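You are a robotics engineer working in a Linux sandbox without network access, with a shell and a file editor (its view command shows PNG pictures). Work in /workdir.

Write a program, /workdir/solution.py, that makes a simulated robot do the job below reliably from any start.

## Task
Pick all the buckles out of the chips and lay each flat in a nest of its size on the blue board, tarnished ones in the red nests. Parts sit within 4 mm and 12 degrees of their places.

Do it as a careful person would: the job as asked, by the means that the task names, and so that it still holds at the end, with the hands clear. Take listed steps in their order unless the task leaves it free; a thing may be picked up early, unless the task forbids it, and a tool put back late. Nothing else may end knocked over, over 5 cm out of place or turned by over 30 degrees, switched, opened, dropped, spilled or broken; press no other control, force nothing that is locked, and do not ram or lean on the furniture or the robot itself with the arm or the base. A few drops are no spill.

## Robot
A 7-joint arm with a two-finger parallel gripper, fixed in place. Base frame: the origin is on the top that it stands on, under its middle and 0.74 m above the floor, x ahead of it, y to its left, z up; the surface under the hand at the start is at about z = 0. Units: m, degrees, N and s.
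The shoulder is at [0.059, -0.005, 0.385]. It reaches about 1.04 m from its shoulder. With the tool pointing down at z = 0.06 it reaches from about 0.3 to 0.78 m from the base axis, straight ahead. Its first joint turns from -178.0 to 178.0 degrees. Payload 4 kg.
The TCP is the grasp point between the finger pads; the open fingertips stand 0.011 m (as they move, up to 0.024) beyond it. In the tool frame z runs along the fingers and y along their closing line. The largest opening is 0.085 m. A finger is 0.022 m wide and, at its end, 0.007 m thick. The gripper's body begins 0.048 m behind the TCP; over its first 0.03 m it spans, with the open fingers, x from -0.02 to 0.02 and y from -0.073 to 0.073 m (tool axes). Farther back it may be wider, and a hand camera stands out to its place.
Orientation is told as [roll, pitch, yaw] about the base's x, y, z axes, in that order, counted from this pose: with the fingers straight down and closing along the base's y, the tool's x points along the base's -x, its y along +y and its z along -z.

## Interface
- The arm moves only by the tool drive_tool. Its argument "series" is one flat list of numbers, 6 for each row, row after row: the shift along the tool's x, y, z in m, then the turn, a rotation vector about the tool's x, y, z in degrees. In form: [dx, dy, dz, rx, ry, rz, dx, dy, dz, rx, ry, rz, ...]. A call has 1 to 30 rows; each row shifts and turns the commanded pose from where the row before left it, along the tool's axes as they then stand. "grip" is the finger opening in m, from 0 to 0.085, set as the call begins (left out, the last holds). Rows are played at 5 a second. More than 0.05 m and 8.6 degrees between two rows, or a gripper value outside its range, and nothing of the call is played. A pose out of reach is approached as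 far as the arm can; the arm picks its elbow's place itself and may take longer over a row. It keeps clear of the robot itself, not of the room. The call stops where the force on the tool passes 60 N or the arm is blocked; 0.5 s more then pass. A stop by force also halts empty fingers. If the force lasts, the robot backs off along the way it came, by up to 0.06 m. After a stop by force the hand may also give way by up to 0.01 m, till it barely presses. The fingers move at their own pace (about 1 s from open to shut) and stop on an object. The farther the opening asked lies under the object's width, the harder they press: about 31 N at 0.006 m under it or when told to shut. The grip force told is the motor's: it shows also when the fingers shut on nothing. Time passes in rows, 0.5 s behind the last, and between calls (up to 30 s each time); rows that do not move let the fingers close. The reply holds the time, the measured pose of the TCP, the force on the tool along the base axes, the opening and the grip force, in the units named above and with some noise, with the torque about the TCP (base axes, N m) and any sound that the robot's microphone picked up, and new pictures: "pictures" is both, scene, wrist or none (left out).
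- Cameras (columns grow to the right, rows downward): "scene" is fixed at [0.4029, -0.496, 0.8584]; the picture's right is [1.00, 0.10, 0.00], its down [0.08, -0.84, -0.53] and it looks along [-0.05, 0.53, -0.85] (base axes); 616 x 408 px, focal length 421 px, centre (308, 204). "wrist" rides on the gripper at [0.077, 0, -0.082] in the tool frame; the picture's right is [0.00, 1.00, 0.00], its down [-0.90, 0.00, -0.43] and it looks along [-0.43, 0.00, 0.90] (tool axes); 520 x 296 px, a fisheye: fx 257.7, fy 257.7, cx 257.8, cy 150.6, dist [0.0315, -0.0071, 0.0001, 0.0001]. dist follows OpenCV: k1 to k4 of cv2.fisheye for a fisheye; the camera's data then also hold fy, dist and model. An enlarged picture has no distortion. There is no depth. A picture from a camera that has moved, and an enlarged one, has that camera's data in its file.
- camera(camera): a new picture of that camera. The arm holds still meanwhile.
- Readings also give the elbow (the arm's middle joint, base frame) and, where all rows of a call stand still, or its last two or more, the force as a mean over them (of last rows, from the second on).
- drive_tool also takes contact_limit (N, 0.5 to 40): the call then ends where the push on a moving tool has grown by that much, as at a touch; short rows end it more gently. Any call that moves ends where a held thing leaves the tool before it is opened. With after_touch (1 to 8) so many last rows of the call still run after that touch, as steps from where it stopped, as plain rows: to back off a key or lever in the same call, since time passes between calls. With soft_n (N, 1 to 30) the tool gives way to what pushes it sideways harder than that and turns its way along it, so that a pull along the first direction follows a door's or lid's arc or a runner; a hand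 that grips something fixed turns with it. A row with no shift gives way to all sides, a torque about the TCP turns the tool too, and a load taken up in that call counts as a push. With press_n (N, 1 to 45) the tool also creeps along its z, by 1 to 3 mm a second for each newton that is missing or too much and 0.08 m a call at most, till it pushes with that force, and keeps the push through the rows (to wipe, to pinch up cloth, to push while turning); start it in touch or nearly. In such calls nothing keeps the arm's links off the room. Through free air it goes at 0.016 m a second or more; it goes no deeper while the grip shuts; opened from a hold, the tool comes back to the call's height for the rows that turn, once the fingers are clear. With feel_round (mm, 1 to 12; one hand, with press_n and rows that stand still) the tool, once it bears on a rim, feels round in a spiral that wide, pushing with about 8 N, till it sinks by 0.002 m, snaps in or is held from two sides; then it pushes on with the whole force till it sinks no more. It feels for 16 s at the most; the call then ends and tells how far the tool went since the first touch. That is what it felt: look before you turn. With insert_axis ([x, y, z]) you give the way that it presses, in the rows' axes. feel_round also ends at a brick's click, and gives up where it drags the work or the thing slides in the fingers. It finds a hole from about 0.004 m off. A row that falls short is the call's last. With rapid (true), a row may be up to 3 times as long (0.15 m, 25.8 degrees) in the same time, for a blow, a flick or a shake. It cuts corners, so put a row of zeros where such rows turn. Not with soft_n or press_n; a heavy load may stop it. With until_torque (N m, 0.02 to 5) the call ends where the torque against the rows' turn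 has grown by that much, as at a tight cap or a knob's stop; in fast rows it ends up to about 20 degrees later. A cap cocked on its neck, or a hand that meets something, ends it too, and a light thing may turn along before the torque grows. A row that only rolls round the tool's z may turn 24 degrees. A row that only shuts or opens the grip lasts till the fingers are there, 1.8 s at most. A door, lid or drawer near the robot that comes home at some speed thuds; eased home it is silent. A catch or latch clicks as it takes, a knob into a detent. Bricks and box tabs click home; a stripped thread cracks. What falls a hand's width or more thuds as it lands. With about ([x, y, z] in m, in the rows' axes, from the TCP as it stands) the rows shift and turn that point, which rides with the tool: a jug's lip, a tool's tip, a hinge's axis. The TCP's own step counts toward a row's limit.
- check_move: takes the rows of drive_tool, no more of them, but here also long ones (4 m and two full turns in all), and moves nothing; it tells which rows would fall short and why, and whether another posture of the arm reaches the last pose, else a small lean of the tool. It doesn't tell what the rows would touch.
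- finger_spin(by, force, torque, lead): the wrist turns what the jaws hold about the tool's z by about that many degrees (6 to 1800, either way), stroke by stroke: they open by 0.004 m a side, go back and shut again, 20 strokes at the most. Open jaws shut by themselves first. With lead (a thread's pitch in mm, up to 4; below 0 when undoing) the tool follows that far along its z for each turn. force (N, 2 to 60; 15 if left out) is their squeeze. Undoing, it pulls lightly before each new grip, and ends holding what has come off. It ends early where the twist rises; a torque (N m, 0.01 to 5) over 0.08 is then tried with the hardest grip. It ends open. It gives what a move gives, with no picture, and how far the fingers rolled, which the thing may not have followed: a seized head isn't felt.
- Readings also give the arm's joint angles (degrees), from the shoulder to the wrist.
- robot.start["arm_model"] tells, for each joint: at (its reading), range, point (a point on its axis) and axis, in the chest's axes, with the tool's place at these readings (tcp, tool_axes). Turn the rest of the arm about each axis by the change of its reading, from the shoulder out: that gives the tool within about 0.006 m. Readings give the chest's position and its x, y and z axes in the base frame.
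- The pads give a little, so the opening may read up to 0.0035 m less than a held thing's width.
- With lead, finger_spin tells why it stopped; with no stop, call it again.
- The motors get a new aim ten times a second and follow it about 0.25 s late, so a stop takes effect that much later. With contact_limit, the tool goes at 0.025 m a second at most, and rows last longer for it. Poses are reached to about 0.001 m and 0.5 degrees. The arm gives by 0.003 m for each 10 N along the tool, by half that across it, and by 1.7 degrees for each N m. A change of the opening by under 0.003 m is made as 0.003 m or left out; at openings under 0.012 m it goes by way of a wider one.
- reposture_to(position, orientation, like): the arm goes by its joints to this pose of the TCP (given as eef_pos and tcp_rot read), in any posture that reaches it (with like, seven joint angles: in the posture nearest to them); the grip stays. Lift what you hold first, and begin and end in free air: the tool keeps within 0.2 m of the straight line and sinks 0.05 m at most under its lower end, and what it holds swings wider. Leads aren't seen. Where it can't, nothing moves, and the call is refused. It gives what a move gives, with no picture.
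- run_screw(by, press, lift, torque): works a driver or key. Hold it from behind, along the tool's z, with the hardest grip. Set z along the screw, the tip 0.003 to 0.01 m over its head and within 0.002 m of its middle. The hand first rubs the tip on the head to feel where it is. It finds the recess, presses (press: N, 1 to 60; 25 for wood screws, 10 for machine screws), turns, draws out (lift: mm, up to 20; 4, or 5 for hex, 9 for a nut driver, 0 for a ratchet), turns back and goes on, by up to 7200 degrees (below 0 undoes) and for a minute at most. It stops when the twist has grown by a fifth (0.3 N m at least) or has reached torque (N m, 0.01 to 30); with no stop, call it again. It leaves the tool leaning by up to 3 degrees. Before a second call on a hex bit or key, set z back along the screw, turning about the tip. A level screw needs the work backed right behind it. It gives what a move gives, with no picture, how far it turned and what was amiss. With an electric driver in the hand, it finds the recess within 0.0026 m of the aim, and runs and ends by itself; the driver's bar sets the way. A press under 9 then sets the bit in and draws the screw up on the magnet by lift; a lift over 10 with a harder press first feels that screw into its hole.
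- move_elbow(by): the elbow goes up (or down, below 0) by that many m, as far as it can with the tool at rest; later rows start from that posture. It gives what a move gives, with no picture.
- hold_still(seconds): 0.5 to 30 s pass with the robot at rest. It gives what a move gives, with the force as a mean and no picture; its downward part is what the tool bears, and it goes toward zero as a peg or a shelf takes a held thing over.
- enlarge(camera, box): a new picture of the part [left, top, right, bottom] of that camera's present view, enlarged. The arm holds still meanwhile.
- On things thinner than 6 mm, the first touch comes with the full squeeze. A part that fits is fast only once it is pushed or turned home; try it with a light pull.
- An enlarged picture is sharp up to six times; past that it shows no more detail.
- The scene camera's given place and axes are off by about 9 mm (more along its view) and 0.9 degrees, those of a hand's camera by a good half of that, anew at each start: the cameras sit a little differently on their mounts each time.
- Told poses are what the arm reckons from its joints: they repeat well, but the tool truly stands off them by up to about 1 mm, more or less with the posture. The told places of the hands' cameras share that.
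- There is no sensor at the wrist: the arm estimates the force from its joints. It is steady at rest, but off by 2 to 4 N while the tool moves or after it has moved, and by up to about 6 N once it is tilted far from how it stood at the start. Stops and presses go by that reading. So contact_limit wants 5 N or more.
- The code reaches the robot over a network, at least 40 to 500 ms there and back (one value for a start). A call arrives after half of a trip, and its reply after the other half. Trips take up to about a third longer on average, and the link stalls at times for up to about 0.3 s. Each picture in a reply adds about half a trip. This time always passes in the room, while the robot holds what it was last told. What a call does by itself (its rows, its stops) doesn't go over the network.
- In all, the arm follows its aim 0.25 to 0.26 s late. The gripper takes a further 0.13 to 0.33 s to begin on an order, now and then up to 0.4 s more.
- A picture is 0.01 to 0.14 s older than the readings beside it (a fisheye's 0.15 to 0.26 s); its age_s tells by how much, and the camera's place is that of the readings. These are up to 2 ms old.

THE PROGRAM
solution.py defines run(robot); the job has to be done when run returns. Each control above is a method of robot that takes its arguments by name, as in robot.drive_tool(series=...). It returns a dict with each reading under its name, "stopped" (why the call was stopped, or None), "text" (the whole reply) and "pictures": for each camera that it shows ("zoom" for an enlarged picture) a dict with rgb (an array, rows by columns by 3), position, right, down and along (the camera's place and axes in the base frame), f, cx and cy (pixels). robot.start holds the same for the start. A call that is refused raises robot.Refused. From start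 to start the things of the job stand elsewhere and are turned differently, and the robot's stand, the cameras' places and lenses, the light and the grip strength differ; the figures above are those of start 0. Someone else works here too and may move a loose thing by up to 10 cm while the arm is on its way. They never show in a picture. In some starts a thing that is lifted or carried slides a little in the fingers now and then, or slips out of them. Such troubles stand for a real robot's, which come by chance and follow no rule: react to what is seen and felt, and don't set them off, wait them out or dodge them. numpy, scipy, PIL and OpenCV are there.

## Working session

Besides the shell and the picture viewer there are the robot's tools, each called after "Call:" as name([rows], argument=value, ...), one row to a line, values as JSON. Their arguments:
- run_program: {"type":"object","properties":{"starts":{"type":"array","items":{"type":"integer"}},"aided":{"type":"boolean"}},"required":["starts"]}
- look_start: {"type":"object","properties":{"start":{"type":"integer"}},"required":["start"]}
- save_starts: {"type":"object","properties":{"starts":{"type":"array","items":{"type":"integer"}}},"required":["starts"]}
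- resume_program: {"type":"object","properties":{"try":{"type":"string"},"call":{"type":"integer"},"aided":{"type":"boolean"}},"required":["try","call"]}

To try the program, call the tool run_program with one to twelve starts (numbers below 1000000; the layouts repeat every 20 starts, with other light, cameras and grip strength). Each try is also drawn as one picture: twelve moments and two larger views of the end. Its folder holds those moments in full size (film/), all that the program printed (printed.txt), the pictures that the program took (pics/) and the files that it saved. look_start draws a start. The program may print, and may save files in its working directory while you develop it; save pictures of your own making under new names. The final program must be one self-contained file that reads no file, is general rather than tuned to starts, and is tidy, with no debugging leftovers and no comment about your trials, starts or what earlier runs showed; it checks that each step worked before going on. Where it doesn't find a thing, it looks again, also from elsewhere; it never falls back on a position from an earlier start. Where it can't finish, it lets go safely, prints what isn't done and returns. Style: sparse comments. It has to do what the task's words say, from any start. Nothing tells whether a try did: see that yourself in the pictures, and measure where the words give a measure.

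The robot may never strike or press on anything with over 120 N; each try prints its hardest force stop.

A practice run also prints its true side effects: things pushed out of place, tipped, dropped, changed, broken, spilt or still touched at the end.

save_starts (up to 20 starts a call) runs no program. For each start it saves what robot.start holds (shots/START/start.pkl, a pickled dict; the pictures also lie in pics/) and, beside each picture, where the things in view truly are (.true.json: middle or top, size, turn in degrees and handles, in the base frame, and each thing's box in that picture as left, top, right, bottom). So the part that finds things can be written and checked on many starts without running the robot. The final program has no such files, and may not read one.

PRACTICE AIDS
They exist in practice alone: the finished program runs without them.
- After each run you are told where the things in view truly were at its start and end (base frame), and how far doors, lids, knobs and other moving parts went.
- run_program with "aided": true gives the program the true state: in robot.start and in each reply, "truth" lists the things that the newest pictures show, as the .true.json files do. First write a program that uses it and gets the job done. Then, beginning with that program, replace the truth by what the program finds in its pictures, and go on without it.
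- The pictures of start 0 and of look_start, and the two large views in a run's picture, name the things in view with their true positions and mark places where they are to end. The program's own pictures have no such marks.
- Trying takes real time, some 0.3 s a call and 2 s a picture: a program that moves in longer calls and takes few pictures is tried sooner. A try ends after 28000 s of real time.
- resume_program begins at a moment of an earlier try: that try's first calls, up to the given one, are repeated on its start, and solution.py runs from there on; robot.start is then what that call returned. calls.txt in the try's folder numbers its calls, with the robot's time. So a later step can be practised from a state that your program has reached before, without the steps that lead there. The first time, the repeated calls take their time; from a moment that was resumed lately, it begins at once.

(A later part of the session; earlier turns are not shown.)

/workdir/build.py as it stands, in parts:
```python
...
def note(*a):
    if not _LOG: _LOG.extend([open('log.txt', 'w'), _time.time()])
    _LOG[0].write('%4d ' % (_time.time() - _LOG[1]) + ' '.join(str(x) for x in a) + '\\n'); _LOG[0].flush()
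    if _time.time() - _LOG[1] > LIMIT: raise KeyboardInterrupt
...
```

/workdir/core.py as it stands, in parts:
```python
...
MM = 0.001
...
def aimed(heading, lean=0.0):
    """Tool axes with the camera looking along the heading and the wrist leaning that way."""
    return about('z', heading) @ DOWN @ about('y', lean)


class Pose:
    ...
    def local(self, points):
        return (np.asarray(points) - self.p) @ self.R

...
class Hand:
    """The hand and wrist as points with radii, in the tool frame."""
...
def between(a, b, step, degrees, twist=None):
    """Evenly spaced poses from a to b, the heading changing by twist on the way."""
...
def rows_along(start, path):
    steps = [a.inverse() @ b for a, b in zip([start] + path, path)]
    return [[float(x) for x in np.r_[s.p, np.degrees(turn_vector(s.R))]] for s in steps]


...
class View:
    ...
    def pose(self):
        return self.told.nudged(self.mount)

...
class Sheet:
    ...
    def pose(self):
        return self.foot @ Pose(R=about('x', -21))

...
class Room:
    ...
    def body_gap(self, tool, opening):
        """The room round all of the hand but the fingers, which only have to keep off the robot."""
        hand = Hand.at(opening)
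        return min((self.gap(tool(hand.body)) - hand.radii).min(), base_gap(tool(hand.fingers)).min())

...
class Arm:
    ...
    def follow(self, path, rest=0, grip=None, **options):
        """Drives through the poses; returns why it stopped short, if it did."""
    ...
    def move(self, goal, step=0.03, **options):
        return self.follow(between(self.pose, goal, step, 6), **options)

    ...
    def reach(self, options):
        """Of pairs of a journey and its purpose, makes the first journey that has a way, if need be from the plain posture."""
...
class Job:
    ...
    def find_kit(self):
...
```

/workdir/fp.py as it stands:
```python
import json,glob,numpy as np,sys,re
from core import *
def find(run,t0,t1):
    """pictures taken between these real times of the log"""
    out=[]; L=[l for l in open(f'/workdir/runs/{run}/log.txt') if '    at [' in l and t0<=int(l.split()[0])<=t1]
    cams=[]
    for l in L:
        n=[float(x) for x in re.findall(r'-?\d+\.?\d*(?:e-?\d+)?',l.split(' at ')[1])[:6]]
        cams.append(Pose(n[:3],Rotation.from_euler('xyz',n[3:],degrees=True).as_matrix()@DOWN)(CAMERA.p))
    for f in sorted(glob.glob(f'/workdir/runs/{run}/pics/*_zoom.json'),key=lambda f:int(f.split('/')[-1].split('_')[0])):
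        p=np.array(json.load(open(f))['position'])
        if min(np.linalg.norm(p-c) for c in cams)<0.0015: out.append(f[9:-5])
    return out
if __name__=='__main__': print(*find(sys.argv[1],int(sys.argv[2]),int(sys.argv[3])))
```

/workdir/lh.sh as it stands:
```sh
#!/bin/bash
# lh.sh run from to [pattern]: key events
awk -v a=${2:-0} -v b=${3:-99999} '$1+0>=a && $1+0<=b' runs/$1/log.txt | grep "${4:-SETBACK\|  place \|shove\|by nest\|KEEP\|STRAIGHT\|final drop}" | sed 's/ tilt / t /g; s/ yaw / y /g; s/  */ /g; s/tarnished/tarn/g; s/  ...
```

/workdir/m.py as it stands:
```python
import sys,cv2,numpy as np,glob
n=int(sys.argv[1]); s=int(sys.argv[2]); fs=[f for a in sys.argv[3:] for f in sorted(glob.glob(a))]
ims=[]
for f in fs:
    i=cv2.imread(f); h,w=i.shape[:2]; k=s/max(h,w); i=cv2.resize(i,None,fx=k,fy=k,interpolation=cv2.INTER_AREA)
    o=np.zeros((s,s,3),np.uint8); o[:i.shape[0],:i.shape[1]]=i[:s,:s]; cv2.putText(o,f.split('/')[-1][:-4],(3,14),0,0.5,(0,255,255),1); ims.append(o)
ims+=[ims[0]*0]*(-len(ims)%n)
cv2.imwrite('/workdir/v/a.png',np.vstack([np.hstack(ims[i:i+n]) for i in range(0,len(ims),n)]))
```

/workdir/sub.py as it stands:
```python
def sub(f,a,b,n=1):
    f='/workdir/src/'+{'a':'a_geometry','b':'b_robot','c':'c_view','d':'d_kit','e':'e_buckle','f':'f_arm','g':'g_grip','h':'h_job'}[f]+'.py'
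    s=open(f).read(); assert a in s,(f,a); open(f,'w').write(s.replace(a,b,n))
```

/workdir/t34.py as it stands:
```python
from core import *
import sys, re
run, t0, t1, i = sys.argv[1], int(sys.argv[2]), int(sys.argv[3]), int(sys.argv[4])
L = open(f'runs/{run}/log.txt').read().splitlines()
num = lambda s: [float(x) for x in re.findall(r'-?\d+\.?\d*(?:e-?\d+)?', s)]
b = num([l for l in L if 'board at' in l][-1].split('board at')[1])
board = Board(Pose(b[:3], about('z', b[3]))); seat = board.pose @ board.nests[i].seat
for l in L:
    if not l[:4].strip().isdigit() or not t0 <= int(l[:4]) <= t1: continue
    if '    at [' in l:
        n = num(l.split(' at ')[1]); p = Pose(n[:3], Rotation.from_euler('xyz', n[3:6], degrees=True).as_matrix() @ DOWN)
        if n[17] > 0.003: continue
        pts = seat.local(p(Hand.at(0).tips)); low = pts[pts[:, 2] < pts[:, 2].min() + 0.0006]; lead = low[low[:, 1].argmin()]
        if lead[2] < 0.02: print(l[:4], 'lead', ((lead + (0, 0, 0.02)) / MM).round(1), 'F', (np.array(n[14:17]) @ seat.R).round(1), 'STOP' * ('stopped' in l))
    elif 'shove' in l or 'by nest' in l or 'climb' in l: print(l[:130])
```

```bash
cd /workdir && for s in 69; do echo == $s; W=120 ./lh.sh 017_start$s 0 9999 'SETBACK\|shove\|by nest\|STRAIGHT\|final drop' | head -70; done; grep -B3 -A3 "forearm on" runs/017_start57/log.txt runs/017_start60/log.txt | cut -c14-220
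```

```text
== 69
 227 final drop 0.4 short 0.0 gap 5.7
 245 by nest [-108 -42] [0.3 -0.7 0.2] 0.3 1.0 | TRUE [0.7 -0.6 0] y -0 t 0 z [0.018, 0.022]
 307 STRAIGHTEN [-14 52 34 144 -135 17 53] [-12 18 1 113 -0 49 0] None
 334 SETBACK row 12: the held thing left the tool; the commanded pose is now the measured one
 368 final drop 6.4 short 0.0 gap 4.3
 378 by nest [-36 -42] [0.8 0.4 0.1] -0.5 6.0 | TRUE [1.3 0 0] y 178 t 180 z [0.018, 0.022]
 378 SETBACK no grip in reach
 387 by nest [-36 -42] [0.7 0.6 -0.1] 1.1 8.9 | TRUE [1.3 0 0] y 178 t 180 z [0.018, 0.022]
 388 SETBACK no grip in reach
 394 by nest [-36 -42] [1.3 0.9 -0.1] 0.5 10.6 | TRUE [1.3 0 0] y 178 t 180 z [0.018, 0.022]
 394 SETBACK no grip in reach
 400 by nest [-36 -42] [1.2 0.4 -0.7] 0.6 8.4 | TRUE [1.3 0 0] y 178 t 180 z [0.018, 0.022]
 401 SETBACK no grip in reach
 407 by nest [-36 -42] [0.6 1.2 0.4] 0.2 12.4 | TRUE [1.3 0 0] y 178 t 180 z [0.018, 0.022]
 407 SETBACK no grip in reach
 476 SETBACK row 7: the held thing left the tool; the commanded pose is now the measured one
 558 final drop 6.6 short 0.029 gap 7.3
 573 by nest [-108 -94] [0.4 30 7] -0.1 0.9 | TRUE [0.7 28.7 6] y -0 t 2 z [0.023, 0.028]
 611 STRAIGHTEN [65 34 -15 139 -11 17 -41] [-12 18 0 113 -0 49 1] None
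 663 SETBACK no grip in reach
 668 by nest [-108 -94] [0.1 29.9 6.8] 0.2 0.7 | TRUE [0.7 28.7 6] y -0 t 2 z [0.023, 0.028]
 712 STRAIGHTEN [61 35 -22 137 7 21 -50] [-14 18 -1 112 0 50 0] None
 733 shove 46.4 to 30.4 low 23.9 lean 65.0 skew 5 gap 8.0
 752 by nest [-108 -94] [0.2 16.9 6.9] -0.3 17.8 | TRUE [0.7 14.6 5] y -0 t 17 z [0.018, 0.031]
 762 shove 33.2 to 17.2 low 23.9 lean 58.0 skew 20 gap 7.4
 777 by nest [-108 -94] [-0.1 5 5.3] -2.5 12.8 | TRUE [0.6 3.3 4] y -3 t 12 z [0.018, 0.029]
 786 shove 21.7 to 17.0 low 23.9 lean 61.0 skew 15 gap 6.9
 802 by nest [-108 -94] [-0.5 4.5 4.7] -2.4 12.6 | TRUE [0.6 3.3 4] y -3 t 12 z [0.018, 0.029]
 810 shove 21.2 to 17.0 low 23.9 lean 61.0 skew 15 gap 7.1
 828 by nest [-108 -94] [-0.5 4.7 4.9] -2.4 12.5 | TRUE [0.6 3.3 4] y -3 t 12 z [0.018, 0.029]
 836 shove 21.4 to 17.0 low 23.9 lean 61.0 skew 15 gap 7.1
 856 by nest [-108 -94] [-0.5 4.7 5] -2.4 12.5 | TRUE [0.6 3.3 4] y -3 t 12 z [0.018, 0.029]
 866 shove 21.4 to 17.0 low 23.9 lean 61.0 skew 15 gap 7.1
 890 by nest [-108 -94] [-0.5 4.7 5] -2.3 12.6 | TRUE [0.6 3.3 4] y -3 t 12 z [0.018, 0.029]
 899 shove 21.4 to 17.0 low 23.9 lean 61.0 skew 15 gap 7.1
 920 by nest [-108 -94] [-0.4 4.5 4.7] -2.4 12.5 | TRUE [0.6 3.3 4] y -3 t 12 z [0.018, 0.029]
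 928 shove 21.2 to 17.0 low 23.9 lean 61.0 skew 15 gap 7.1
 949 by nest [-108 -94] [-0.4 4.6 4.8] -2.4 12.6 | TRUE [0.6 3.3 4] y -3 t 12 z [0.018, 0.029]
 949 SETBACK no grip in reach
 953 by nest [-108 -94] [0.3 4.4 5.2] -2.3 13.0 | TRUE [0.6 3.3 4] y -3 t 12 z [0.018, 0.029]
 953 SETBACK no grip in reach
 956 by nest [-108 -94] [-0.1 5 5.5] -2.0 12.9 | TRUE [0.6 3.3 4] y -3 t 12 z [0.018, 0.029]
 956 SETBACK no grip in reach
1006 SETBACK row 9: the held thing left the tool; the commanded pose is now the measured one
1049 SETBACK row 3: the held thing left the tool; the commanded pose is now the measured one
1093 SETBACK the fingers missed
1178 final drop 6.8 short 0.023 gap 3.3
1199 by nest [-36 -94] [1 24.5 7] -1.7 2.7 | TRUE [0.6 23 6] y -1 t 2 z [0.023, 0.029]
1210 shove 41.2 to 25.2 low 23.9 lean 63.0 skew -45 gap 7.0
1233 by nest [-36 -94] [1.6 11.7 5.2] -1.1 15.2 | TRUE [-0.1 11 4] y -0 t 14 z [0.018, 0.03]
1243 shove 28.1 to 17.0 low 23.9 lean 65.0 skew -45 gap 5.9
1264 by nest [-36 -94] [-0.1 4.3 5.1] -1.8 13.4 | TRUE [-0.1 3.9 4] y -0 t 12 z [0.018, 0.029]
1273 shove 20.9 to 17.0 low 23.9 lean 65.0 skew -45 gap 5.9
1289 by nest [-36 -94] [1.8 4.3 5] -1.9 13.4 | TRUE [-0.1 3.9 4] y -0 t 12 z [0.018, 0.029]
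1297 shove 20.9 to 17.0 low 23.9 lean 65.0 skew -45 gap 5.9
1310 by nest [-36 -94] [1.4 4.2 4.7] -1.7 13.4 | TRUE [-0.1 3.9 4] y -0 t 12 z [0.018, 0.029]
1318 shove 20.8 to 17.0 low 23.9 lean 65.0 skew -45 gap 5.9
1335 by nest [-36 -94] [1.4 4.2 4.7] -1.9 13.3 | TRUE [-0.1 3.9 4] y -0 t 12 z [0.018, 0.029]
1343 shove 20.8 to 17.0 low 23.9 lean 65.0 skew -45 gap 5.9
1361 by nest [-36 -94] [1.7 4.3 4.9] -1.6 13.4 | TRUE [-0.1 3.9 4] y -0 t 12 z [0.018, 0.029]
1368 shove 20.9 to 17.0 low 23.9 lean 65.0 skew -45 gap 5.9
1388 by nest [-36 -94] [-0.3 4.3 5.1] -1.8 13.4 | TRUE [-0.1 3.9 4] y -0 t 12 z [0.018, 0.029]
1398 shove 20.9 to 17.0 low 23.9 lean 65.0 skew -45 gap 5.9
1417 by nest [-36 -94] [-0.3 4.2 5] -1.8 13.4 | TRUE [-0.1 3.9 4] y -0 t 12 z [0.018, 0.029]
1417 by nest [-36 -42] [-0.3 -47.7 5] -1.8 13.4 | TRUE [-0.1 -48.1 4] y -0 t 12 z [0.018, 0.029]
1417 SETBACK no grip in reach
1421 by nest [-36 -94] [-0.2 4.9 4.4] 0.3 11.7 | TRUE [-0.1 3.9 4] y -0 t 12 z [0.018, 0.029]
1421 by nest [-36 -42] [-0.2 -47.1 4.4] 0.3 11.7 | TRUE [-0.1 -48.1 4] y -0 t 12 z [0.018, 0.029]
1422 SETBACK no grip in reach
1425 by nest [-36 -94] [0.5 6.6 5] -0.3 12.1 | TRUE [-0.1 3.9 4] y -0 t 12 z [0.018, 0.029]
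t57/log.txt- 487     at [ 0.2473 -0.204   0.0601] [0.2, 39.1, -84.7] h 338 q [-80  63 -26 104   9  53 147] F [-0.7, 0.0, 0.1] w 0.0374 23.6 
t57/log.txt- 498     at [ 0.3418 -0.1655  0.1139] [-17.7, 1.0, -171.5] h 230 q [-43  41  -2 118 -19  36  67] F [-0.2, -0.5, -0.2] w 0.0374 23.5 
t57/log.txt- 503     at [0.2753 0.1308 0.1597] [15.2, 21.0, 133.1] h 78 q [ 95  50  64 129 -31  44 -59] F [-0.3, -0.9, -0.4] w 0.0374 23.6 
t57/log.txt: 507     at [0.1517 0.2576 0.0965] [-2.8, 32.0, 90.6] h 11 q [ 119   71   65  112  -45   70 -118] F [-0.5, 0.6, -1.0] w 0.0374 23.6 stopped in row 9: the arm was blocked (forearm on something out
t57/log.txt: 507 SETBACK stopped in row 9: the arm was blocked (forearm on something outside); the commanded pose is now the 
t57/log.txt- 513     at [0.3233 0.0056 0.0783] [1.4, 10.7, 103.0] h 89 q [ 23  42  12 141 -54  -3 -36] F [-0.8, -0.4, -0.6] w 0.0366 23.4 
t57/log.txt- 515     at [ 0.3142 -0.0311  0.0634] [0.0, 0.1, 91.6] h 98 q [-14  45 -10 142 -44 -10 -38] F [1.4, -0.2, -0.7] w 0.03 0.0 stopped in row 4: the held thing left the tool; the commanded pose is no
t57/log.txt- 515 SETBACK again stopped in row 4: the held thing left the tool; the commanded pose is now the measured one

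t60/log.txt- 447     at [ 0.2497 -0.2028  0.06  ] [-0.1, 39.0, -98.8] h 329 q [-89  64 -31 108  10  47 137] F [1.4, -0.1, 0.2] w 0.0376 23.2 
t60/log.txt- 454     at [ 0.3506 -0.1619  0.1175] [-16.1, 1.1, 175.2] h 217 q [-46  40  -6 121 -20  30  55] F [0.0, 0.6, -0.3] w 0.0376 23.6 
t60/log.txt- 457     at [0.2667 0.1639 0.1632] [15.2, 26.5, 128.8] h 66 q [101  54  65 123 -29  52 -73] F [-0.6, -0.4, -1.1] w 0.0376 23.4 
t60/log.txt: 460     at [0.1392 0.2598 0.0888] [-3.6, 32.1, 88.4] h 8 q [ 120   71   63  112  -46   69 -122] F [1.2, 0.8, -0.5] w 0.0376 23.5 stopped in row 8: the arm was blocked (forearm on something outsi
t60/log.txt: 460 SETBACK stopped in row 8: the arm was blocked (forearm on something outside); the commanded pose is now the 
t60/log.txt- 463     at [0.3657 0.0179 0.0609] [0.4, -0.1, 89.3] h 86 q [ 31  51  38 134 -85  29 -10] F [-0.1, 1.0, 0.4] w 0.0376 23.5 
t60/log.txt- 464     at [0.366  0.0179 0.0608] [0.4, -0.1, 89.3] h 86 q [ 31  51  38 134 -85  29 -10] F [0.0, 1.1, 0.4] w 0.0572 0.2 
t60/log.txt- 465     at [0.3658 0.0177 0.0914] [0.4, -0.2, 89.3] h 86 q [ 33  46  42 134 -74  30 -20] F [0.8, 1.6, -0.3] w 0.0572 0.1 
```

```bash
cd /workdir && sed -n 400,406p runs/017_start60/calls.txt | cut -c1-300; ls runs/017_start60; python3 t34.py 017_start56 1015 1200 1;  python3 t34.py 017_start63 1015 1055 1; python3 t34.py 017_start69 780 830 0
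```

```text
400 668.0 s check_move
401 671.5 s drive_tool
402 671.7 s enlarge
403 672.5 s check_move
404 675.7 s drive_tool
405 677.2 s drive_tool
406 677.4 s enlarge
calls.txt
film
film.png
log.txt
pics
printed.txt
solution.py
1020   shove 60.5 to 44.5 low 22.3 lean 45.0 skew 0 gap 4.9
1023 lead [ 8.2 66.9 27. ] F [-0.4 -0.5 -1.2] 
1025 lead [-6.6 66.8 27.6] F [-0.4 -0.4 -1.4] 
1026 lead [-6.5 66.8 26.4] F [-0.7 -1.1 -0.6] 
1028 lead [-7.  66.2 27.9] F [-0.7 -0.5 -1.3] 
1031 lead [ 8.1 66.2 22.3] F [ 0.1 -1.1 -2. ] 
1036 lead [-6.2 46.5 23.6] F [0.4 1.7 1.2] 
1060   by nest [-36. -94.] [ 0.2 32.5  4.8] 1.2 1.2 | TRUE [ 1.6 30.7  6. ] yaw 1 tilt 2 z [0.023, 0.028]
1095   shove 49.1 to 33.1 low 22.3 lean 63.0 skew 15 gap 5.4
1098 lead [-0.2 55.3 27.2] F [ 0.8 -2.6 -1.8] 
1100 lead [-0.3 54.3 27.3] F [ 0.3 -1.8 -1.6] 
1101 lead [-0.1 54.4 27.2] F [ 0.1 -2.9 -1.5] 
1104 lead [-0.1 55.4 21.9] F [-0.1 -2.  -1.2] 
1108 lead [-0.6 35.6 23.2] F [ 1.   1.6 -1.1] 
1136   by nest [-36. -94.] [ 3.7 25.6  6.6] 0.1 1.4 | TRUE [ 1.6 25.7  6. ] yaw -1 tilt 1 z [0.024, 0.028]
1156   shove 42.2 to 26.2 low 23.9 lean 66.0 skew 15 gap 4.4
1158 lead [ 6.6 49.5 27. ] F [-0.2 -2.1 -1.6] 
1160 lead [ 7.2 48.6 27.3] F [-0.1 -1.8 -2.1] 
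1161 lead [ 7.1 48.5 27.3] F [-0.4 -2.1 -2.6] 
1164 lead [ 6.5 48.6 24.3] F [ 0.1 -3.1 -1.3] 
1168 lead [ 4.2 31.8 24.7] F [-0.1 -1.8 -0.8] STOP
1168     climb -0.3 left 5.4
1169 lead [ 4.6 33.2 24.5] F [-0.3 -2.2 -0.4] 
1171 lead [ 4.1 32.9 23.8] F [ 0.1 -1.5 -2.6] STOP
1171     climb 0.5 left 6.3
1172 lead [ 4.2 34.  25.2] F [ 0.5 -2.1 -2. ] 
1174 lead [ 3.4 26.6 25.8] F [-0.9 -1.2 -3.2] 
1199   by nest [-36. -94.] [1.7 9.8 5.4] -3.6 13.1 | TRUE [ 0.6 11.7  4. ] yaw -4 tilt 14 z [0.018, 0.03]
1020   shove 47.4 to 31.4 low 22.6 lean 63.0 skew 15 gap 5.2
1021 lead [ 4.  53.5 27.5] F [-2.2 -1.   3.2] 
1022 lead [ 2.9 53.9 27.5] F [-2.  -1.9  2.9] 
1023 lead [ 3.7 52.7 26.6] F [-1.9 -1.5  2.7] 
1024 lead [ 2.6 53.5 27. ] F [-1.1 -2.4  1.8] 
1026 lead [ 3.2 53.4 22.9] F [-2.1 -1.8  4.4] 
1029 lead [ 1.6 35.5 23.5] F [-2.1  1.1  3.3] STOP
1029     climb -1.6 left 3.6
1030 lead [ 1.9 37.  23.2] F [-1.8 -1.8  2.2] 
1032 lead [ 1.1 34.7 24. ] F [-1.   3.2  2.9] 
1053   by nest [-36. -94.] [ 2.5 22.   6.6] -0.5 1.7 | TRUE [-0.4 23.   6. ] yaw -1 tilt 2 z [0.023, 0.029]
 786   shove 21.7 to 17.0 low 23.9 lean 61.0 skew 15 gap 6.9
 787 lead [-0.7 29.  27.4] F [ 1.1 -0.8 -1.3] 
 788 lead [-1.4 29.7 27.5] F [ 1.3 -0.6 -1.3] 
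 789 lead [-0.3 30.  26.7] F [ 1.  -1.  -1.1] 
 790 lead [-1.8 29.5 27.7] F [ 1.3 -0.9 -0.8] 
 791 lead [-0.8 29.3 24.8] F [ 1.  -1.   1.9] 
 792 lead [-1.4 19.4 23.2] F [ 1.1  3.6 -0.6] 
 802   by nest [-108.  -94.] [-0.5  4.5  4.7] -2.4 12.6 | TRUE [0.6 3.3 4. ] yaw -3 tilt 12 z [0.018, 0.029]
 810   shove 21.2 to 17.0 low 23.9 lean 61.0 skew 15 gap 7.1
 812 lead [-1.3 28.3 27.3] F [ 0.1 -0.9 -0.2] 
 813 lead [-2.  29.2 27.3] F [ 0.8 -0.6 -0.5] 
 814 lead [-1.4 28.5 27.4] F [ 0.3 -0.8 -0.6] 
 816 lead [-2.2 28.2 24.7] F [ 1.1 -1.6  2.1] 
 818 lead [-2.1 19.8 22.4] F [ 1.5  3.2 -1.7] 
 828   by nest [-108.  -94.] [-0.5  4.7  4.9] -2.4 12.5 | TRUE [0.6 3.3 4. ] yaw -3 tilt 12 z [0.018, 0.029]
```

```bash
cd /workdir && W=150 ./lh.sh 017_start56 805 862 'seen'; W=150 ./lh.sh 017_start63 474 494 'seen'; F="$(python3 fp.py 017_start56 830 850) $(python3 fp.py 017_start63 484 492) $(python3 fp.py 017_start63 1136 1144) $(python3 fp.py 017_start57 1192 1201)"; echo $F; python3 m.py 4 330 $(for f in $F; do echo $f.png; done | head -8)
```

```text
 842 seen <small [-21.4 184.6 26.2] y -2.3 t 14.6 s 0.71 b -0.07> | true smal [-24 183 24] y -1.0 t 14
 848 seen <small [-24.1 185.9 26.2] y 179.4 t 10.4 s 0.62 b -0.26> | true smal [-24 183 24] y -1.0 t 14
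 854 seen <small [-26.2 189.7 29.7] y 178.3 t 11.3 s 0.60 b -0.26> | true smal [-24 183 24] y -1.0 t 14
 860 seen <small [-24.4 182.4 23.7] y -179.4 t 14.6 s 0.39 b -0.15> | true smal [-24 183 24] y -1.0 t 14
 492 seen <small [-31.4 159 16.3] y -2.7 t 11.1 s 0.65 b -0.13> | true smal [-22 174 24] y -6.0 t 12
runs/017_start56/pics/526_zoom runs/017_start56/pics/529_zoom runs/017_start63/pics/367_zoom runs/017_start63/pics/665_zoom runs/017_start63/pics/695_zoom runs/017_start63/pics/886_zoom runs/017_start63/pics/1009_zoom runs/017_start57/pics/635_zoom runs/017_start57/pics/654_zoom runs/017_start57/pics/675_zoom runs/017_start57/pics/760_zoom
```

View /workdir/v/a.png

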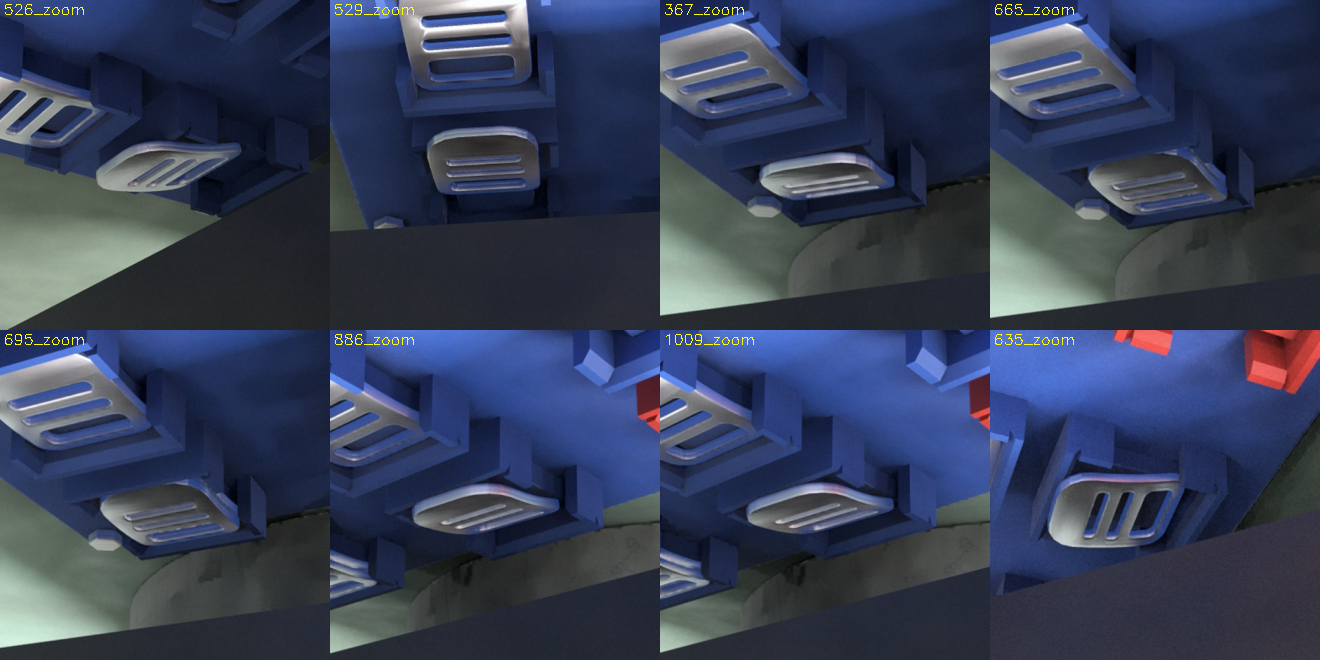

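```bash
cd /workdir && cat > e2.py <<'EOF'
from sub import sub
sub('f', '''        self.reply = robot.start
''', '''        self.reply = robot.start
        self.aim = self.pose
''')
sub('f', '''        rows = rows_along(self.pose, path) + [[0.0] * 6] * rest
''', '''        rows = rows_along(self.aim, path) + [[0.0] * 6] * rest
''')
sub('f', '''            stopped = self.reply['stopped'] or (''', '''            self.aim = self.pose if self.reply['stopped'] else [self.aim, *done][-1]
            stopped = self.reply['stopped'] or (''')
sub('f', ''''w', self.reply['width'], self.reply['grip_force'], (stopped or '')[:90])''', ''''w', self.reply['width'], self.reply['grip_force'], 'e', ((self.pose.p - self.aim.p) / MM).round(1), (stopped or '')[:140])''')
sub('f', "return self.follow(between(self.pose, goal, step, 6), **options)", "return self.follow(between(self.aim, goal, step, 6), **options)")
sub('f', "for a, b in zip([self.pose, *stops], stops)", "for a, b in zip([self.aim, *stops], stops)")
sub('f', "rows_along(self.pose, [path[i] for i in keep])", "rows_along(self.aim, [path[i] for i in keep])")
sub('f', "first, last = (self.pose, self.wound), (goal, end)", "first, last = (self.aim, self.wound), (goal, end)")
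sub('f', '''                self.wound = 180
''', '''                self.aim, self.wound = self.pose, 180
''')
EOF
python3 e2.py
cat > x_exp.py <<'EOF'
LIMIT = 1500
def lead_of(job, seat, pose):
    pts = seat.local(pose(Hand.at(0).tips)); low = pts[pts[:, 2] < pts[:, 2].min() + 0.0004]
    return (np.r_[low[:, 0].mean(), low[:, 1].min(), pts[:, 2].min() + 0.02] / MM).round(1)
def run(robot):
    job = Job(robot); job.find_kit(); arm, room = job.arm, job.room
    D = room.board.pose.p[0] < 0.1
    tips = Hand.at(0).tips
    def at(seat, skew, lean, y, z, x=0):
        R = aimed(room.board.pose.yaw + 90 + skew, lean); points = tips @ R.T; lowest = points[:, 2].min()
        d = -seat.R[:, 1]; low = points[points[:, 2] < lowest + 0.4 * MM]; lead = low[low @ d > (low @ d).max() - 0.6 * MM].mean(0)
        return Pose(np.r_[seat((x * MM, y * MM, 0))[:2], z * MM] - (lead[0], lead[1], lowest), R)
    def go(tag, seat, pose, step=0.002, **k):
        st = arm.move(pose, step, rest=2, **k)
        note('P', tag, 'aim', lead_of(job, seat, pose), 'got', lead_of(job, seat, arm.pose), 'F', (np.array(arm.reply['force']) @ seat.R).round(1), 'gap', round(room.body_gap(arm.pose, 0) / MM, 1), (st or '')[:100])
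        return st
    plans = {0: [(0, 64), (0, 58), (-5, 61), (10, 64)], 1: [(15, 66), (15, 61), (25, 63), (5, 64)]} if D else {0: [(20, 58), (0, 60), (10, 55)], 1: [(-45, 63), (-45, 57), (-30, 60), (30, 65)]}
    for i in (0, 1):
        seat = room.board.pose @ room.board.nests[i].seat
        for n, (skew, lean) in enumerate(plans[i]):
            try:
                home = at(seat, skew, lean, 75, 45)
                if not arm.reach([((home, [at(seat, skew, lean, 40, 27)], 0), True)]): note('P unreachable', i, skew, lean); continue
                note('P ==== nest', i, 'skew', skew, 'lean', lean)
                P = lambda y, z: at(seat, skew, lean, y, z)
                go('free', seat, P(42, 27), 0.008)
                if n == 0:
                    for y, z in ((42, 26), (42, 27), (42, 27.6), (42, 28.2), (42, 28.8), (38, 28.8), (38, 26), (42, 26)): go('small', seat, P(y, z))
                    for z in (22.5, 23.5, 24.1, 24.7, 25.3):
                        go('back', seat, P(40, 27)); go('down', seat, P(40, z)); go('push', seat, P(28, z)); go('off', seat, P(36, z))
                    go('back', seat, P(36, 28)); go('over', seat, P(31, 28)); go('touch', seat, P(31, 22.5), MM); go('up', seat, P(31, 27))
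                for y in (30, 26, 22, 20, 18, 16, 14, 12):
                    st = go('in', seat, P(y, 26.5), 0.001, contact_limit=6)
                    if st or np.linalg.norm(arm.pose.p - arm.aim.p) > 0.0018: break
                go('out', seat, P(45, 27), 0.006); arm.move(home, 0.012)
            except Setback as s: note('P SETBACK', s)
EOF
python3 build.py x_exp.py
```

```text
(no output)
```

Call:
run_program(starts=[77,66,76], aided=true)

```text
start 77: the program ran to its end; ended at 303 s after 176 calls; force stops 0; side effects: none; picture: runs/018_start77/film.png
truly, at the start (base frame, m): small buckle middle [0.474, 0.038, 0.017], turned -170.0 degrees; small buckle middle [0.425, 0.083, 0.012], turned -100.0 degrees; tarnished buckle middle [0.528, -0.016, 0.014], turned -17.0 degrees; tarnished buckle middle [0.33, 0.012, 0.016], turned 170.0 degrees; small buckle middle [0.593, -0.076, 0.017], turned -91.0 degrees; small buckle middle [0.461, -0.124, 0.012], turned 91.0 degrees; small buckle middle [0.489, -0.057, 0.017], turned 61.0 degrees; small buckle middle [0.375, 0.051, 0.017], turned 39.0 degrees; medium buckle middle [0.339, -0.098, 0.022], turned 137.0 degrees; medium buckle middle [0.468, -0.209, 0.022], turned -101.0 degrees; medium buckle middle [0.432, -0.012, 0.022], turned -68.0 degrees; medium buckle middle [0.284, -0.039, 0.022], turned -159.0 degrees; large buckle middle [0.51, -0.173, 0.023], turned 31.0 degrees; large buckle middle [0.393, -0.056, 0.023], turned 34.0 degrees; large buckle middle [0.559, -0.132, 0.023], turned 49.0 degrees; large buckle middle [0.41, -0.16, 0.023], turned 32.0 degrees
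truly, at the end (base frame, m): small buckle middle [0.474, 0.038, 0.017], turned -170.0 degrees; small buckle middle [0.425, 0.083, 0.012], turned -100.0 degrees; tarnished buckle middle [0.528, -0.016, 0.014], turned -17.0 degrees; tarnished buckle middle [0.33, 0.012, 0.016], turned 170.0 degrees; small buckle middle [0.593, -0.076, 0.017], turned -91.0 degrees; small buckle middle [0.461, -0.124, 0.012], turned 91.0 degrees; small buckle middle [0.489, -0.057, 0.017], turned 61.0 degrees; small buckle middle [0.375, 0.051, 0.017], turned 39.0 degrees; medium buckle middle [0.339, -0.098, 0.022], turned 137.0 degrees; medium buckle middle [0.468, -0.209, 0.022], turned -101.0 degrees; medium buckle middle [0.432, -0.012, 0.022], turned -68.0 degrees; medium buckle middle [0.284, -0.039, 0.022], turned -159.0 degrees; large buckle middle [0.51, -0.173, 0.023], turned 31.0 degrees; large buckle middle [0.393, -0.056, 0.023], turned 34.0 degrees; large buckle middle [0.559, -0.132, 0.023], turned 49.0 degrees; large buckle middle [0.41, -0.16, 0.023], turned 32.0 degrees

start 66: the program ran to its end; ended at 265 s after 157 calls; force stops 0; side effects: none; picture: runs/018_start66/film.png
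truly, at the start (base frame, m): small buckle middle [0.409, 0.362, 0.017], turned -125.0 degrees; small buckle middle [0.327, 0.363, 0.017], turned -56.0 degrees; tarnished buckle middle [0.472, 0.36, 0.006], turned 17.0 degrees; tarnished buckle middle [0.321, 0.24, 0.016], turned -121.0 degrees; small buckle middle [0.587, 0.366, 0.013], turned -50.0 degrees; small buckle middle [0.482, 0.239, 0.015], turned 148.0 degrees; small buckle middle [0.506, 0.301, 0.016], turned 101.0 degrees; small buckle middle [0.334, 0.304, 0.017], turned 88.0 degrees; medium buckle middle [0.409, 0.17, 0.022], turned -178.0 degrees; medium buckle middle [0.579, 0.183, 0.022], turned -56.0 degrees; medium buckle middle [0.414, 0.297, 0.022], turned -23.0 degrees; medium buckle middle [0.328, 0.173, 0.022], turned -114.0 degrees; large buckle middle [0.583, 0.239, 0.023], turned 76.0 degrees; large buckle middle [0.418, 0.239, 0.023], turned 79.0 degrees; large buckle middle [0.589, 0.302, 0.023], turned 94.0 degrees; large buckle middle [0.503, 0.177, 0.023], turned 77.0 degrees
truly, at the end (base frame, m): small buckle middle [0.409, 0.362, 0.017], turned -125.0 degrees; small buckle middle [0.327, 0.363, 0.017], turned -56.0 degrees; tarnished buckle middle [0.472, 0.36, 0.006], turned 17.0 degrees; tarnished buckle middle [0.321, 0.24, 0.016], turned -121.0 degrees; small buckle middle [0.587, 0.366, 0.013], turned -50.0 degrees; small buckle middle [0.482, 0.239, 0.015], turned 148.0 degrees; small buckle middle [0.506, 0.301, 0.016], turned 101.0 degrees; small buckle middle [0.334, 0.304, 0.017], turned 88.0 degrees; medium buckle middle [0.409, 0.17, 0.022], turned -178.0 degrees; medium buckle middle [0.579, 0.183, 0.022], turned -56.0 degrees; medium buckle middle [0.414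, 0.297, 0.022], turned -23.0 degrees; medium buckle middle [0.328, 0.173, 0.022], turned -114.0 degrees; large buckle middle [0.583, 0.239, 0.023], turned 76.0 degrees; large buckle middle [0.418, 0.239, 0.023], turned 79.0 degrees; large buckle middle [0.589, 0.302, 0.023], turned 94.0 degrees; large buckle middle [0.503, 0.177, 0.023], turned 77.0 degrees

start 76: the program ran to its end; ended at 306 s after 163 calls; force stops 0; side effects: none; picture: runs/018_start76/film.png
truly, at the start (base frame, m): small buckle middle [0.409, 0.362, 0.017], turned -125.0 degrees; small buckle middle [0.327, 0.358, 0.017], turned -54.0 degrees; tarnished buckle middle [0.498, 0.36, 0.017], turned 22.0 degrees; tarnished buckle middle [0.315, 0.234, 0.016], turned -99.0 degrees; small buckle middle [0.571, 0.365, 0.017], turned -51.0 degrees; small buckle middle [0.492, 0.237, 0.017], turned 157.0 degrees; small buckle middle [0.517, 0.295, 0.012], turned 124.0 degrees; small buckle middle [0.309, 0.302, 0.015], turned 97.0 degrees; medium buckle middle [0.409, 0.17, 0.022], turned -178.0 degrees; medium buckle middle [0.587, 0.182, 0.022], turned -52.0 degrees; medium buckle middle [0.414, 0.297, 0.022], turned -23.0 degrees; medium buckle middle [0.328, 0.173, 0.022], turned -114.0 degrees; large buckle middle [0.588, 0.238, 0.023], turned 80.0 degrees; large buckle middle [0.418, 0.239, 0.023], turned 79.0 degrees; large buckle middle [0.589, 0.302, 0.023], turned 94.0 degrees; large buckle middle [0.503, 0.177, 0.023], turned 77.0 degrees
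truly, at the end (base frame, m): small buckle middle [0.409, 0.362, 0.017], turned -125.0 degrees; small buckle middle [0.327, 0.358, 0.017], turned -54.0 degrees; tarnished buckle middle [0.498, 0.36, 0.017], turned 22.0 degrees; tarnished buckle middle [0.315, 0.234, 0.016], turned -99.0 degrees; small buckle middle [0.571, 0.365, 0.017], turned -51.0 degrees; small buckle middle [0.492, 0.237, 0.017], turned 157.0 degrees; small buckle middle [0.517, 0.295, 0.012], turned 124.0 degrees; small buckle middle [0.309, 0.302, 0.015], turned 97.0 degrees; medium buckle middle [0.409, 0.17, 0.022], turned -178.0 degrees; medium buckle middle [0.587, 0.182, 0.022], turned -52.0 degrees; medium buckle middle [0.414, 0.297, 0.022], turned -23.0 degrees; medium buckle middle [0.328, 0.173, 0.022], turned -114.0 degrees; large buckle middle [0.588, 0.238, 0.023], turned 80.0 degrees; large buckle middle [0.418, 0.239, 0.023], turned 79.0 degrees; large buckle middle [0.589, 0.302, 0.023], turned 94.0 degrees; large buckle middle [0.503, 0.177, 0.023], turned 77.0 degrees
```

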